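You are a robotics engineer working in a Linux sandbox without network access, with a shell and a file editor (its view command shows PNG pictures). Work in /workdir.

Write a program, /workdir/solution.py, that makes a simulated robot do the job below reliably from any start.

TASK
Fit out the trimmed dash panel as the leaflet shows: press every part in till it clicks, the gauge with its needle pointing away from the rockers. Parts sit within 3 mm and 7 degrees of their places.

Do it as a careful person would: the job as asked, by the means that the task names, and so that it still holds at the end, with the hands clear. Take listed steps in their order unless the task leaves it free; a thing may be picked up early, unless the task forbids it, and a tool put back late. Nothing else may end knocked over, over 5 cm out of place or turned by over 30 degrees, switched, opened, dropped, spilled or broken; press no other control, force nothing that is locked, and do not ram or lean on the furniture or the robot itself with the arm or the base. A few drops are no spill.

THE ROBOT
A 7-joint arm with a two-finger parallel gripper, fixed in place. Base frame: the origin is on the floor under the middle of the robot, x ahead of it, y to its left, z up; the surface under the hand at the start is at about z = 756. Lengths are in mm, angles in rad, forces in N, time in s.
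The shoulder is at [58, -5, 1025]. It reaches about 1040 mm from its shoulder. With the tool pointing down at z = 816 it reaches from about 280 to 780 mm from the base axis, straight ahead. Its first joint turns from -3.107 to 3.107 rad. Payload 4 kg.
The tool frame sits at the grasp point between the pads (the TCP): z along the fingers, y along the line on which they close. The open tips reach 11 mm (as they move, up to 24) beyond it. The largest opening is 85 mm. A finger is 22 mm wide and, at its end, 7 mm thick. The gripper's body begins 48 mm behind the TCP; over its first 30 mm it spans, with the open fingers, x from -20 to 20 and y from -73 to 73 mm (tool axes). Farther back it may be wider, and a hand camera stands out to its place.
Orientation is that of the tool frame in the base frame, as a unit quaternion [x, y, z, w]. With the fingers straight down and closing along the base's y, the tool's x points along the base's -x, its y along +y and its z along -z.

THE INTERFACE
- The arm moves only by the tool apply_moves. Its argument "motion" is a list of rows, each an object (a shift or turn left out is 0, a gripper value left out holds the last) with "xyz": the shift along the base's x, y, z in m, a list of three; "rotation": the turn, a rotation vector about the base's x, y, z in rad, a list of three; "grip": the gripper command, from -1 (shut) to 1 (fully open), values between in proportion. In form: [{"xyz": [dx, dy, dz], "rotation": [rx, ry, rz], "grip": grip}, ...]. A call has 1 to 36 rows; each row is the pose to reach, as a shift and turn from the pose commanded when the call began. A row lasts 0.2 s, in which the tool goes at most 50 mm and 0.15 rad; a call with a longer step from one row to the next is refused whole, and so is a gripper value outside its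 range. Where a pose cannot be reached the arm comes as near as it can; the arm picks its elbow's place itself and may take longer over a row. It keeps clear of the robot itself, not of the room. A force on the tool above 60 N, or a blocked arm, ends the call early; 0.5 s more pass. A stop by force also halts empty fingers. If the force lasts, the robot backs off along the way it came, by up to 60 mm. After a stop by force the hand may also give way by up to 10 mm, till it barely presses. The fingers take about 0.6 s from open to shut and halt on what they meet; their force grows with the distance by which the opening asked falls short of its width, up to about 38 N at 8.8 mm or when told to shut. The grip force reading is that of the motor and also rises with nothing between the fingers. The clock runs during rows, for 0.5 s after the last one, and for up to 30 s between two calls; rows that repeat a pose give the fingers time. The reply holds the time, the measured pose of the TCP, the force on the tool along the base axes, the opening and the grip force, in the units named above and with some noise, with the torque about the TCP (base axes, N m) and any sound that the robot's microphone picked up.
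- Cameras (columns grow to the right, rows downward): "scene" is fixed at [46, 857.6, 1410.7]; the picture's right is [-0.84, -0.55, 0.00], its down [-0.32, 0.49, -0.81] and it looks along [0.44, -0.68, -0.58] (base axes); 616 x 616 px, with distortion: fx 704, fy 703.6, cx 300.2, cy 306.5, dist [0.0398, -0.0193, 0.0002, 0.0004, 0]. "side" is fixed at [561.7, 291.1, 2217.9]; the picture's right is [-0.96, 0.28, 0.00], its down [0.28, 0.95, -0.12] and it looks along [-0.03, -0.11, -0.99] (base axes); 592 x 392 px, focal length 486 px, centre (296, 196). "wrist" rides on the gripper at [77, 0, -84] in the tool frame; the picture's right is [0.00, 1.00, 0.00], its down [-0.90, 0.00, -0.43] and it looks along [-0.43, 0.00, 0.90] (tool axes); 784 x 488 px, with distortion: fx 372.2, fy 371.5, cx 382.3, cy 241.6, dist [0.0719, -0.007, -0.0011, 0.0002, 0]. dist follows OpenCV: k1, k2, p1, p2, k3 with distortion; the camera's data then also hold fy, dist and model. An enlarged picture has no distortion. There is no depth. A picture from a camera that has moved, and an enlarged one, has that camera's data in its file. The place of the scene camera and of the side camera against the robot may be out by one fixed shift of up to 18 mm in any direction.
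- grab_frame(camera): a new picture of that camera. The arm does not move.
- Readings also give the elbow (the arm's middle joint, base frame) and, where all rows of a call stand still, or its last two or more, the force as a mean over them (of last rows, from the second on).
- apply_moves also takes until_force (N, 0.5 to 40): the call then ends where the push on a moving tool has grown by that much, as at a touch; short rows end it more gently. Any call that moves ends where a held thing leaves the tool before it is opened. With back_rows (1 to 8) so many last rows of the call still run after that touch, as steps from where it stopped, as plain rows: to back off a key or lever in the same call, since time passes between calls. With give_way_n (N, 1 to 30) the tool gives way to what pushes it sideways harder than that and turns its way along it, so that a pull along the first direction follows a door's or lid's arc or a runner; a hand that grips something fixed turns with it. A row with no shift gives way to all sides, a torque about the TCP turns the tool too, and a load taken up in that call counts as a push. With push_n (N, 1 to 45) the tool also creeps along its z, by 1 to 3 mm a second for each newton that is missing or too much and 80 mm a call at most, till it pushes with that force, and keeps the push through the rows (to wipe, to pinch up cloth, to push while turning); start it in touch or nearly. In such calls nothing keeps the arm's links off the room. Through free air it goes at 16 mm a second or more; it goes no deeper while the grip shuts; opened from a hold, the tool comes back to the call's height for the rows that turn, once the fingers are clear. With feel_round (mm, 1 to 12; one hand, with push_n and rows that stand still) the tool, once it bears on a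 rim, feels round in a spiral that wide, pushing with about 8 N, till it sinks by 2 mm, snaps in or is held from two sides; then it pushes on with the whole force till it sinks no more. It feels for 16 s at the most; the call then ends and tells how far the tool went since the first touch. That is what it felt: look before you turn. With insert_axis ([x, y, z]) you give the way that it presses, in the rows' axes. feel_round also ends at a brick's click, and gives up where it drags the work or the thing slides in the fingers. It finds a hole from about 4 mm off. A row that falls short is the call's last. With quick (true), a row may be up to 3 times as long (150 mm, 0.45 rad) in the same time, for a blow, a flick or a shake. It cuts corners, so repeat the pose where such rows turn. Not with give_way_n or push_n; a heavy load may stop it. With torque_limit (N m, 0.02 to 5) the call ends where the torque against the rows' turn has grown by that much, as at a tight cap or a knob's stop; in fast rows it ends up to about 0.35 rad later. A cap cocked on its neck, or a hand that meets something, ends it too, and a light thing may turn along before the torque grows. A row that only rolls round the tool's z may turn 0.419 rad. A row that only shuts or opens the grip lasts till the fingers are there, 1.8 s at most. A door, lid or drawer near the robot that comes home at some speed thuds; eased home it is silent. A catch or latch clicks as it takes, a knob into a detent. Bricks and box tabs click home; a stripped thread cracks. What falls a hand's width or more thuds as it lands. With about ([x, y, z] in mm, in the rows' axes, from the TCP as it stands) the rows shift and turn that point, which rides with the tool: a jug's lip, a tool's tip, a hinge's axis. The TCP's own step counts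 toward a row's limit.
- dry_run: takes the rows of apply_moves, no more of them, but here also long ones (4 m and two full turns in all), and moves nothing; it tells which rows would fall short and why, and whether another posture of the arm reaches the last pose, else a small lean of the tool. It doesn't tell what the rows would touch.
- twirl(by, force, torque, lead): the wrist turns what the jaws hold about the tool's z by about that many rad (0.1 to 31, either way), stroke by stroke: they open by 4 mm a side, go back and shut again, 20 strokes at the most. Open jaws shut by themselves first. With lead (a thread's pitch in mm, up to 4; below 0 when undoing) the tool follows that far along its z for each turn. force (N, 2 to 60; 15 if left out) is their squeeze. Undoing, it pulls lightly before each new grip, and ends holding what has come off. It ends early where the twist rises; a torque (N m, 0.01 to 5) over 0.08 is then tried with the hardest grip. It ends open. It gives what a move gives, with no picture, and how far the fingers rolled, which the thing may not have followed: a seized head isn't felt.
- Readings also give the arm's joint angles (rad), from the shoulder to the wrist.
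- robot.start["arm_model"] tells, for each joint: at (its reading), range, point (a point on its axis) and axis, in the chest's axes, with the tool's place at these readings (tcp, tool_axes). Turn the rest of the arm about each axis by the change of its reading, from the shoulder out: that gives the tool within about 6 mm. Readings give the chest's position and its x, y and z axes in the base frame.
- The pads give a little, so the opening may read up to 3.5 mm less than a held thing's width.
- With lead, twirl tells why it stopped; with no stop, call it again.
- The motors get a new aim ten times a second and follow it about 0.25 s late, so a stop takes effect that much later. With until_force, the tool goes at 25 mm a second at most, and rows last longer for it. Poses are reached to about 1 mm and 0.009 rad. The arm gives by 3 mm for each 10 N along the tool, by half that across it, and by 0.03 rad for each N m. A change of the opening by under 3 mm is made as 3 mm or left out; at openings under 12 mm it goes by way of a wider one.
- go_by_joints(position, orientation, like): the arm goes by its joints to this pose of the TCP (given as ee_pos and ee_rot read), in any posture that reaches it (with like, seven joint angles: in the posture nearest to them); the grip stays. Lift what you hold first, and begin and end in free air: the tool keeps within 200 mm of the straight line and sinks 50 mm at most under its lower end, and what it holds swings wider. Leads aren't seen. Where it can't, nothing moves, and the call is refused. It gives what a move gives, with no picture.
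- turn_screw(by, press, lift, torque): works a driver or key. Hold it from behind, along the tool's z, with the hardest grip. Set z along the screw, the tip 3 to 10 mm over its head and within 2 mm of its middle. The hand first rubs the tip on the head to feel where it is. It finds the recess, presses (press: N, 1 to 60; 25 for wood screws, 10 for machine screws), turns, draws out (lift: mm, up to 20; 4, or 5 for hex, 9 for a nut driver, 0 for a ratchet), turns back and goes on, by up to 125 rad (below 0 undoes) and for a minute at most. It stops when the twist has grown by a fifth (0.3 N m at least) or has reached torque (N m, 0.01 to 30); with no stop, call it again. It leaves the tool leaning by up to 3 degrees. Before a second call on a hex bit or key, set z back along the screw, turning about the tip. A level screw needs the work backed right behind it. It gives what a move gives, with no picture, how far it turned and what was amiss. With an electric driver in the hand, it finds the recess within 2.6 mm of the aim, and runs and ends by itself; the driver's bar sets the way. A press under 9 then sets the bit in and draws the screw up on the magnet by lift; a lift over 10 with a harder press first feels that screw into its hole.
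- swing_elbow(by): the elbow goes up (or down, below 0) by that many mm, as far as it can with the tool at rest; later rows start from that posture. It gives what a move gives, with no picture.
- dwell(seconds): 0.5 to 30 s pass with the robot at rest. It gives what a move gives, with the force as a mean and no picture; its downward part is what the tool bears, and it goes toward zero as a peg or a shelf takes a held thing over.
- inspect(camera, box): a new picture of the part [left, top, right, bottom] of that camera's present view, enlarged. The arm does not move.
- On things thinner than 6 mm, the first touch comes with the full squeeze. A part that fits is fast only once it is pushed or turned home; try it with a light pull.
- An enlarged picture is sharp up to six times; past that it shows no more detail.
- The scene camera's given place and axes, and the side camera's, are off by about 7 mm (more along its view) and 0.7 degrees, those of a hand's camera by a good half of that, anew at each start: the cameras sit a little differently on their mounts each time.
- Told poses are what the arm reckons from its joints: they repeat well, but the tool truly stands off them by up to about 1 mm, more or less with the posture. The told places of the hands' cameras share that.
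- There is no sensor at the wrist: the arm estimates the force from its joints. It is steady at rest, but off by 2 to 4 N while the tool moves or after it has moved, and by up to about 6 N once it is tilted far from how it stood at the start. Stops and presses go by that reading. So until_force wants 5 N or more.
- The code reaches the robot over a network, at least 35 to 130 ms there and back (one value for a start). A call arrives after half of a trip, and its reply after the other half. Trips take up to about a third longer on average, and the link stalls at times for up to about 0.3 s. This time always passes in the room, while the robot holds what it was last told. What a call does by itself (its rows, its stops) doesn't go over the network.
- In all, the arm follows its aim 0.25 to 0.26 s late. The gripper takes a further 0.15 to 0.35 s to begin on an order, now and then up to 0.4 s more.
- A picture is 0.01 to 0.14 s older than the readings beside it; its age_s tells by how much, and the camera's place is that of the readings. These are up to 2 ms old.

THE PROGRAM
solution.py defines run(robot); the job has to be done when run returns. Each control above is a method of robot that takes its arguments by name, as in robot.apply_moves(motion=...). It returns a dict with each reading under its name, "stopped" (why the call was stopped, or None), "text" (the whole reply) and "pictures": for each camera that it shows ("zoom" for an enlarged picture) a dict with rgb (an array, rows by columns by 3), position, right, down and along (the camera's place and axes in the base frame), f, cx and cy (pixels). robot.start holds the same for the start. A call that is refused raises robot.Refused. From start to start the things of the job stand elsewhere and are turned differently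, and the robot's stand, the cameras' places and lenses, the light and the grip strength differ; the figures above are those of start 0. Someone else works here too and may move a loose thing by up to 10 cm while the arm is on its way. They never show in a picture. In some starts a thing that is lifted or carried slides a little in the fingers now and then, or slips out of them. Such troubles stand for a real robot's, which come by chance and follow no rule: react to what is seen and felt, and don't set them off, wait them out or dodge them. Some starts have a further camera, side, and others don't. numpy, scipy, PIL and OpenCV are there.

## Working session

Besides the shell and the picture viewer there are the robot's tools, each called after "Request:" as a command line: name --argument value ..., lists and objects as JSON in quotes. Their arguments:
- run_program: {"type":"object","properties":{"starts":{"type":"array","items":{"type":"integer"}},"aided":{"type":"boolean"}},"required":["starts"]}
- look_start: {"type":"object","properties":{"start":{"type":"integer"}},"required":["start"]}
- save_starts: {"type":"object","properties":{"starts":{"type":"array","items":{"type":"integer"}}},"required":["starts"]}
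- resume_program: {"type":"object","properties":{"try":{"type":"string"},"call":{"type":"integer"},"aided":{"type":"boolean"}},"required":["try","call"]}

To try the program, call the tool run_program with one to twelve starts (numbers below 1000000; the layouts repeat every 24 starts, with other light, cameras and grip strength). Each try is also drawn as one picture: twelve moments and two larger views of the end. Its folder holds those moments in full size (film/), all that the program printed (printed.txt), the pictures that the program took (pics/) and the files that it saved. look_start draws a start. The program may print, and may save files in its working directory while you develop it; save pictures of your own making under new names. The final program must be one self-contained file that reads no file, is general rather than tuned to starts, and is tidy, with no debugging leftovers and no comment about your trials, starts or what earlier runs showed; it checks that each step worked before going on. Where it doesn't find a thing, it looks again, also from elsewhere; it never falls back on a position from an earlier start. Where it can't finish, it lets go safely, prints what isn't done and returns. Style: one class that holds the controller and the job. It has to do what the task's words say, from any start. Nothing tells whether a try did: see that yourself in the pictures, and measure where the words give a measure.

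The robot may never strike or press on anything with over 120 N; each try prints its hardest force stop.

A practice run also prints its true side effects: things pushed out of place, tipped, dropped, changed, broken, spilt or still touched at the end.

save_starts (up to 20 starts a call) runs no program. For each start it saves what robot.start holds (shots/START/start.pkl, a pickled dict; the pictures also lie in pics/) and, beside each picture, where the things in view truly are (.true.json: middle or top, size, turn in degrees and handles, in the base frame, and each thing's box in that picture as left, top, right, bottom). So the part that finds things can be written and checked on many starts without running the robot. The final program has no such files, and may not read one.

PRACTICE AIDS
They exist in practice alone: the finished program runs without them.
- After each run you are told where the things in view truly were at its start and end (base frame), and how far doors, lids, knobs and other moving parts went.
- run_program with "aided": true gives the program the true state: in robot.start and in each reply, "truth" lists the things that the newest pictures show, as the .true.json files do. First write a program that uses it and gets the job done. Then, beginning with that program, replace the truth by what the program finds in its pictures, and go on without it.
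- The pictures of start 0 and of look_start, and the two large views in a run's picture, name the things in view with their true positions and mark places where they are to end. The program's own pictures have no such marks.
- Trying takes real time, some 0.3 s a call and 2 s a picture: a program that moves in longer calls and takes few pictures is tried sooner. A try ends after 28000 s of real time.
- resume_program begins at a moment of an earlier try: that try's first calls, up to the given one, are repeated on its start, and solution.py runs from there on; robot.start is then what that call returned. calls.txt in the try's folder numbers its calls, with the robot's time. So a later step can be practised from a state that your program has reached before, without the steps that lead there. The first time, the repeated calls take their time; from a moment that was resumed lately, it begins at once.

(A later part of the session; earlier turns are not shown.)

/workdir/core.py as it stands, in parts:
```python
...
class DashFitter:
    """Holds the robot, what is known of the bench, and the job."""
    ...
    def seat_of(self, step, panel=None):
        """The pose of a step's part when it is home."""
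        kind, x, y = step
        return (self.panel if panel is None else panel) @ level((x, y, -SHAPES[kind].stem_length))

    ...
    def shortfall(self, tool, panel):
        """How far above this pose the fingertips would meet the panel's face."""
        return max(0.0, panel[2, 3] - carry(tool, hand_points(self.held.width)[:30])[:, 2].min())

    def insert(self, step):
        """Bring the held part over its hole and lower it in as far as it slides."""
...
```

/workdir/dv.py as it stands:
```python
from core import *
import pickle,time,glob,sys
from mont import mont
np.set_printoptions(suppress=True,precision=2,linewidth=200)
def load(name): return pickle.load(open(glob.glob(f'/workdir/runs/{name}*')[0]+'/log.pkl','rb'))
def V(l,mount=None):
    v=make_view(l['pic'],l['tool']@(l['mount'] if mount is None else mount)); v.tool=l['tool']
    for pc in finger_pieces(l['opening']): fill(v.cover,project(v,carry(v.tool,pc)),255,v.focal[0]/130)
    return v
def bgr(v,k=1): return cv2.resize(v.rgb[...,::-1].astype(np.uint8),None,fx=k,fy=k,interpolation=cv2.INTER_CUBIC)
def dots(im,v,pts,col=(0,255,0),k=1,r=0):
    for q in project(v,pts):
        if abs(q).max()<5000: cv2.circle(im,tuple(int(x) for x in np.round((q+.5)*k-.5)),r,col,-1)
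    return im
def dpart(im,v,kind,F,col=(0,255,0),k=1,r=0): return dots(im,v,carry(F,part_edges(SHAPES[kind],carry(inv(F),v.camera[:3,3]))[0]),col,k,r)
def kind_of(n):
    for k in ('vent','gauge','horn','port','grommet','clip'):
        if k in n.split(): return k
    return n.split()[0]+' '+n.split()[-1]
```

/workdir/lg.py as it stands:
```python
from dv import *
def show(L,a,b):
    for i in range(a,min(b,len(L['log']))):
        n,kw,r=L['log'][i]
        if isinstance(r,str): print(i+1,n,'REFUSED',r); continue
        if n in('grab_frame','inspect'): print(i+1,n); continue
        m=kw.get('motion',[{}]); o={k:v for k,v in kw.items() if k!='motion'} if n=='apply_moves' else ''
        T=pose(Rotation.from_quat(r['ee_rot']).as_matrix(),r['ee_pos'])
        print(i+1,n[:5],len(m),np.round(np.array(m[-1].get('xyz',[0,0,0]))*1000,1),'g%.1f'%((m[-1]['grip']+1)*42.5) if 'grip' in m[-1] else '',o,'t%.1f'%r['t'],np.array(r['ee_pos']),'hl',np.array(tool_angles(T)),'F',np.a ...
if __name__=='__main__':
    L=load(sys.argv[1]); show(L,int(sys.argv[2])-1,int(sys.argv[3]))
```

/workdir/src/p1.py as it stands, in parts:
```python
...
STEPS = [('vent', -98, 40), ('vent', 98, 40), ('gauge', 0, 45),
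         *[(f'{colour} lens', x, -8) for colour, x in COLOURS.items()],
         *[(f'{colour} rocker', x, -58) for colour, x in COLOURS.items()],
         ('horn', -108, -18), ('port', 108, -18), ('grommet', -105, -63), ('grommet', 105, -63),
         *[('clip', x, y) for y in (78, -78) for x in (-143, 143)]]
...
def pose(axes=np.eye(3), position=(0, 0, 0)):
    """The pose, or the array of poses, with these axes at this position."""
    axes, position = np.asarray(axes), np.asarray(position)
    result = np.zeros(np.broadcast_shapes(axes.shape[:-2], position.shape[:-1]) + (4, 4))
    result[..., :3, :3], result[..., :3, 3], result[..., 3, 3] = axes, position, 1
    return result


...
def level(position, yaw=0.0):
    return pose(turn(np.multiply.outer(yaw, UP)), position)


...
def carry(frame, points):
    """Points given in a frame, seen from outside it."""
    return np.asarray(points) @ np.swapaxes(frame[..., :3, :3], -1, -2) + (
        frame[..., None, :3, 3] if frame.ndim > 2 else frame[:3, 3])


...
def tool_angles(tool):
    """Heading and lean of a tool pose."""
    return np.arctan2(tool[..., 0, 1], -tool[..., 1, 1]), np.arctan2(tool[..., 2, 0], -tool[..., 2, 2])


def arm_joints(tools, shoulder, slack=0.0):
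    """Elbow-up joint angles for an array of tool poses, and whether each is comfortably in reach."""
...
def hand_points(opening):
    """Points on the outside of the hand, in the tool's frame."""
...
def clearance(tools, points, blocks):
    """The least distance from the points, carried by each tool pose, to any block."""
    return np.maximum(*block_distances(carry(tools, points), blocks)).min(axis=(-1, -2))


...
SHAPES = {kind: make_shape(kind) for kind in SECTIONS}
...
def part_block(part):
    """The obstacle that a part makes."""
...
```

```bash
cd /workdir && cat > rp.py <<'E'
from lg import *
class Fake:
    class Refused(Exception): pass
    def __init__(s,L): s.start=L['start']
def state(L,i):
    l=L['views'][i]; f=DashFitter(Fake(L))
    f.panel,f.mount,f.leaflet=l['panel'],l['mount'],l['leaflet']
    mk=lambda k,p: SimpleNamespace(kind=k,pose=p,seen=1,quality=1,support=f.panel[2,3]-50)
    f.seated=[mk(*x) for x in l['seated']]; f.loose=[mk(*x) for x in l['loose']]
    f.tool=f.aim=l['tool']; f.opening=l['opening']
    if l['held']: f.held=SimpleNamespace(kind=l['held'][0],pose=l['held'][1],width=l['opening'])
    return f
def vat(L,call): return min(range(len(L['views'])),key=lambda i: abs(L['views'][i]['call']-call))
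E
python - <<'E'
import sys; sys.path.insert(0,'/workdir')
from rp import *
for name,c in (('012_start2',179),('012_start6',182),('012_start4',200)):
    L=load(name); i=vat(L,c); f=state(L,i); step=STEPS[len(f.seated)]
    seat=f.seat_of(step); tools=seat@level((0,0,0),np.array([0,np.pi]))@inv(f.held.pose)
    print(name,L['views'][i]['tag'],f.held.width,arm_joints(tools,f.shoulder),f.shortfall(tools[0],f.panel))
    for p in f.loose+f.seated:
        c=clearance(tools,hand_points(f.held.width+6),[part_block(p)])
        if c.min()<3: print(p.kind,p.pose[:3,3],c)
    print(clearance(tools,hand_points(f.held.width+6),f.leaflet))
L=load('012_start3')
ims=[]
for i,v in enumerate(L['views']):
    if 100<v['call']<120:
        print(i,v['call'],v['tag'][1],[(k,carry(p,SHAPES[k].waist).round(),p[2,2].round(1)) for k,p in v['loose'] if 'green' in k]); ims.append(bgr(V(v)))
print([t for t in L['start']['truth'] if 'green' in t['name']])
show(L,104,113)
cv2.imwrite('tmp/a.png',np.vstack([np.hstack(ims[:2]),np.hstack(ims[2:4])]))
E
```

```text
012_start2 ['zoom_on', 'measure_hold', 'measure_hold'] 36.0 (array([[ 0.85,  0.55,  0.  ,  2.  ,  0.01,  0.6 ,  1.5 ],
       [ 0.84,  0.55,  0.  ,  2.  , -0.01,  0.59, -1.62]]), array([ True,  True])) 0.0
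grommet [323.76 273.15 789.79] [-5.7  -5.25]
[247.09 247.29]
012_start6 ['zoom_on', 'measure_hold', 'measure_hold'] 36.0 (array([[ 0.59,  0.56,  0.  ,  1.98, -0.  ,  0.61, -1.37],
       [ 0.6 ,  0.56,  0.  ,  1.97,  0.  ,  0.61,  1.77]]), array([ True,  True])) 0.0
grommet [372.5  201.86 789.99] [-10.4   -9.96]
[225.99 225.47]
012_start4 ['zoom_on', 'measure_hold', 'measure_hold'] 22.0 (array([[ 0.27,  0.62,  0.  ,  1.84, -0.  ,  0.69,  2.89],
       [ 0.27,  0.62,  0.  ,  1.84,  0.  ,  0.68, -0.26]]), array([False,  True])) 0.0
red rocker [485.94 155.38 771.1 ] [-1.02 -1.03]
[281.12 246.7 ]
20 109 locate [('green rocker', array([656., 295., 760.]), np.float64(1.0)), ('green lens', array([578., 367., 757.]), np.float64(1.0))]
21 116 part_in_hole [('green rocker', array([656., 294., 760.]), np.float64(1.0))]
22 118 <lambda> [('green rocker', array([656., 294., 760.]), np.float64(1.0))]
[{'name': 'green pilot lens', 'centre': [577.0, 368.0, 753.0], 'size': [18.0, 18.0, 27.0], 'yaw': 178.0, 'tilt': 0, 'foot_top_z': [740.0, 766.0]}]
105 apply 1 [0.  0.  6.1]  {} t166.2 [400.  356.6 815.8] hl [0.09 0.03] F [-0.5  1.5  6.7] w 17.7 38.2  
106 apply 1 [0. 0. 0.] g23.7 {} t167.8 [400.  356.5 815.8] hl [0.09 0.03] F [-0.1  0.9  1.1] w 23.9 0.1  
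107 apply 3 [ 0.  0. 40.]  {} t169.0 [399.7 355.3 853.1] hl [0.09 0.03] F [-0.8  1.2 -1.5] w 23.9 0.1  
108 apply 6 [162.2   2.7 -10.5] g85.0 {} t170.8 [562.4 358.  842.3] hl [0.61 0.  ] F [-1.3  0.2  0.4] w 85.3 0.1  
109 grab_frame
110 apply 3 [ 18.9  10.8 -32.8] g28.0 {} t172.7 [580.4 369.  809.2] hl [0.61 0.01] F [-0.5  2.4 -1.8] w 27.6 0.1  
111 apply 5 [  0.    0.  -18.2]  {'until_force': 7} t174.3 [580.9 369.4 791.3] hl [0.61 0.01] F [-0.9  2.5  0.4] w 27.6 0.0  
112 apply 1 [0. 0. 0.] g0.0 {} t175.5 [580.9 369.4 791.3] hl [0.61 0.01] F [-0.9  2.5  0.5] w 0.0 30.5  
113 apply 1 [0. 0. 0.] g14.0 {} t176.7 [580.9 369.4 791.3] hl [0.61 0.01] F [-0.8  2.4  0.5] w 14.0 0.0  Traceback (most recent call last):
  File "<stdin>", line 18, in <module>
    return _nx.concatenate(arrs, 0, dtype=dtype, casting=casting)
           ~~~~~~~~~~~~~~~^^^^^^^^^^^^^^^^^^^^^^^^^^^^^^^^^^^^^^^
ValueError: all the input array dimensions except for the concatenation axis must match exactly, but along dimension 1, the array at index 0 has size 1568 and the array at index 1 has size 784
```

View /workdir/tmp/a.png

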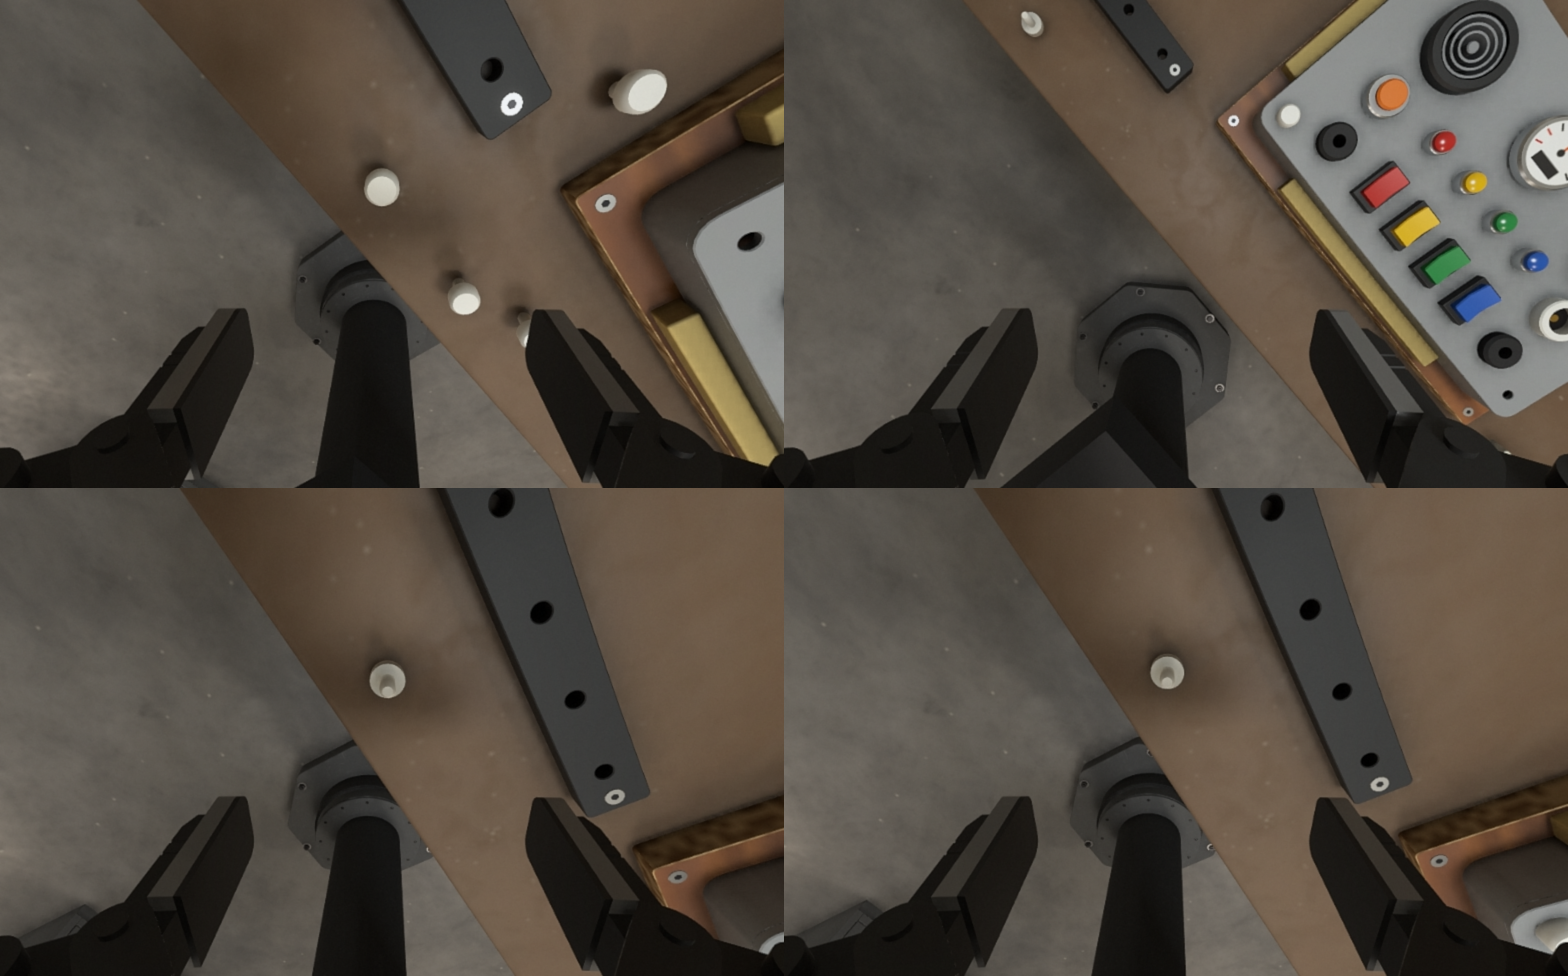

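```bash
cd /workdir && cat > an1.py <<'E'
from rp import *
rows=[]
for d in sorted(glob.glob('runs/012*'))+['runs/011_start0']:
    L=pickle.load(open(d+'/log.pkl','rb'))
    for i,(n,kw,r) in enumerate(L['log']):
        if 'feel_round' in kw:
            vi=max(j for j,v in enumerate(L['views']) if v['call']<=i); l=L['views'][vi]; step=STEPS[len(l['seated'])]
            hole=carry(l['panel'],(step[1],step[2],0))
            def tr(k):
                r=L['log'][k][2]; ts=[t for t in r['truth'] if norm(np.array(t['centre'])-r['ee_pos'])<50 and kind_of(t['name'])==step[0]]
                T=pose(Rotation.from_quat(r['ee_rot']).as_matrix(),r['ee_pos'])
                return (np.array(r['ee_pos'])-hole).round(1),(np.array(ts[0]['centre'])-hole).round(1) if ts else None,ts[0]['tilt'] if ts else None
            print(d[-6:],step[0],'head %.1f'%tool_angles(l['tool'])[0],'above',tr(i-2)[0],'touch',*tr(i-1),'after',*tr(i),'t%.1f'%(r['t']-L['log'][i-1][2]['t']))
E
python an1.py
```

```text
start1 yellow lens head 0.1 above [-1.   1.  37.5] touch [-1.3  0.7 32.7] [ 0.7  0.6 12.5] 1 after [-3.4 -1.5 26.1] [-1.3 -1.4  5.5] 3 t8.1
start1 clip head 1.3 above [-2.  -0.2 44.9] touch [-1.4 -0.3 39.7] [-1.5  0.9 11.5] 1 after [-1.1 -0.4 27.3] [-0.5  0.9 -1.5] 0 t2.7
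start1 clip head 0.8 above [ 1.4  2.6 43.8] touch [ 0.9  1.4 38.2] [1.8 1.7 9.5] 2 after [ 0.3  0.7 27.5] [ 0.8  0.7 -1.5] 2 t3.0
start1 clip head 1.3 above [ 2.8  0.1 43.7] touch [ 2.2  0.2 38.8] [2.9 1.1 9.5] 1 after [-0.7 -0.5 27.7] [-0.1  0.1 -0.5] 2 t8.5
start2 green lens head 1.5 above [ 1.   0.3 44. ] touch [ 0.7  0.1 38.1] [ 1.4  1.1 12.2] 1 after [-1.4  0.  27.1] [-0.6  0.1  1.2] 0 t8.9
start3 yellow lens head 0.1 above [ 0.2  0.3 45.4] touch [-0.4  0.6 38. ] [ 0.5  1.1 11.3] 2 after [-2.5 -0.9 27.6] [-1.5  0.1  1.3] 2 t8.9
start4 green lens head 0.6 above [ 0.4  1.5 43. ] touch [ 1.1  1.5 39.3] [ 1.8  1.8 13.9] 2 after [-0.5 -1.1 27.1] [ 0.8 -0.2  1.9] 2 t10.3
start4 red rocker head -1.6 above [ 2.5  0.7 46.7] touch [ 2.   1.2 41.5] [ 2.1  0.6 13.9] 0 after [-0.3  3.4 26.9] [ 0.1  2.6 -0.1] 1 t8.6
start5 green rocker head -2.4 above [ 1.1 -1.4 46.5] touch [ 1.3 -0.6 40.9] None None after [ 0.7  1.6 26.5] None None t8.1
start5 clip head 0.1 above [-0.7  1.4 44. ] touch [-0.5  1.1 40.1] [ 0.6  1.4 11.5] 2 after [-3.3  2.3 27.6] [-1.4  1.4 -0.5] 3 t8.2
start6 yellow rocker head -0.8 above [ 0.7  0.2 46.3] touch [-0.3  0.9 34.3] [ 0.5 -1.2  6. ] 0 after [-2.5  1.3 26.1] [-1.5 -1.2 -2. ] 1 t8.7
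start8 red lens head 0.3 above [ 1.8  1.6 44.2] touch [ 1.1  1.3 38.9] [ 1.6  1.4 13.1] 1 after [-1.3 -1.3 27.1] [-0.4 -0.6  1.1] 2 t9.1
start8 yellow lens head -0.2 above [-7.3  0.5 37.1] touch [-7.3  1.1 31.5] [-0.2 -1.7 13.1] 15 after [-8.1  5.3 27. ] [-0.2  2.3  9.1] 15 t13.8
start8 red rocker head -0.8 above [ 0.9 -0.2 46.4] touch [ 0.9  0.2 41.4] [ 2.  -0.3 14.1] 1 after [-1.1 -1.4 26.2] [ 0.  -1.3 -0.9] 2 t8.8
start8 clip head 0.7 above [ 0.1  2.3 42.7] touch [ 0.1  2.1 38.8] [ 0.5  2.2 11.1] 1 after [-2.  -0.9 26.4] [-1.5 -0.8 -1.9] 0 t8.1
start0 blue rocker head -1.6 above [-0.6 -1.3 46.4] touch [-0.3 -0.7 42.3] None None after [-0.4  0.1 25.7] None None t3.7
start0 grommet head 0.5 above [ 1.7  0.4 35.5] touch [ 1.6  0.5 31.5] [1.7 0.3 7.5] 1 after [ 1.7  0.6 24.9] [1.7 0.3 0.5] 1 t2.4
start0 clip head 0.7 above [ 1.1  0.3 43.6] touch [ 0.8  0.5 37.4] [1.8 1.  9.5] 1 after [-1.9 -1.3 27.1] [-0.2 -0.  -0.5] 2 t7.4
```

```bash
cd /workdir && python - <<'E'
import sys; sys.path.insert(0,'/workdir')
from rp import *
for d in sorted(glob.glob('runs/012*')):
    L=pickle.load(open(d+'/log.pkl','rb')); last=None; P=L['panel']
    print(d, carry(P,(-98,40,0))[:2],carry(P,(98,40,0))[:2])
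    s=''
    for i,(n,kw,r) in enumerate(L['log']):
        v=[t['centre'][:2] for t in r['truth'] if 'vent' in t['name'] and t['centre'][2]==786]
        if len(v)==2 and v!=last: s+=f" #{i+1}{'F' if 'feel_round' in kw else ''}:"+','.join('%d'%x for x in np.ravel(v)); last=v
    print(s[:700])
E
```

```text
runs/012_start1 [416.   412.34] [553.57 272.73]
 #52:415,413,554,274 #103F:415,412,553,273 #182:415,412,554,273 #190:416,412,554,274 #203:415,412,554,274 #205:416,412,554,274 #219:415,413,554,274 #250:416,412,555,274 #278:416,412,554,274 #286:416,412,555,274 #331F:416,413,554,274 #349F:416,412,554,273 #350:416,412,554,274 #351:416,412,555,274 #398F:416,413,553,273 #399:416,412,553,273
runs/012_start2 [308.7  447.51] [447.44 309.06]
 #57:448,310,309,448 #72:448,309,310,448 #121F:447,309,308,448 #151:447,309,309,448 #167:448,309,309,447
runs/012_start3 [380.49 446.63] [519.24 308.2 ]
 #52:519,309,381,447 #67:519,309,381,448 #103F:518,309,379,447
runs/012_start4 [583.24 198.01] [586.52   2.04]
 #55:586,3,586,199 #115F:586,2,586,198 #157F:584,3,584,199
runs/012_start5 [ 412.69 -274.65] [ 272.51 -411.64]
 #50:274,-412,413,-274 #51:274,-412,413,-273 #85:274,-412,413,-274 #99:274,-413,413,-274 #115:274,-412,413,-274 #132:275,-412,413,-274 #134:274,-412,413,-274 #161:275,-412,413,-274 #182:274,-412,413,-274 #183F:273,-411,412,-273 #199:273,-412,412,-273 #216:274,-412,412,-273 #253:274,-412,412,-274 #284F:273,-412,411,-274 #299:273,-413,412,-274 #313:273,-413,411,-273 #314:273,-413,411,-274 #316:273,-413,411,-273
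runs/012_start6 [379.3  377.42] [518.6  239.54]
 #58:380,377,519,239 #71:380,377,519,238 #72:380,377,519,239 #104:381,377,519,238 #118:380,377,519,239 #139:381,377,519,238 #170F:379,377,517,238
runs/012_start7 [379.43 448.58] [517.61 309.58]
 #53:519,310,380,448 #128:519,309,380,448 #145:519,310,380,448 #170:518,310,380,448 #186:518,310,380,449 #342:518,310,380,448
runs/012_start8 [415.37 412.51] [553.83 273.79]
 #57:415,413,554,275 #59:415,413,554,274 #88F:415,412,553,274 #89:415,412,554,273 #104F:416,413,554,274 #125:416,412,554,274 #141:416,412,555,274 #158F:415,411,554,273 #193:415,412,554,273 #212:415,412,554,274 #228:415,413,554,274 #300:415,413,554,275 #317F:415,413,553,273 #319:415,413,553,274 #321:415,412,553,273 #335:416,413,553,273
```

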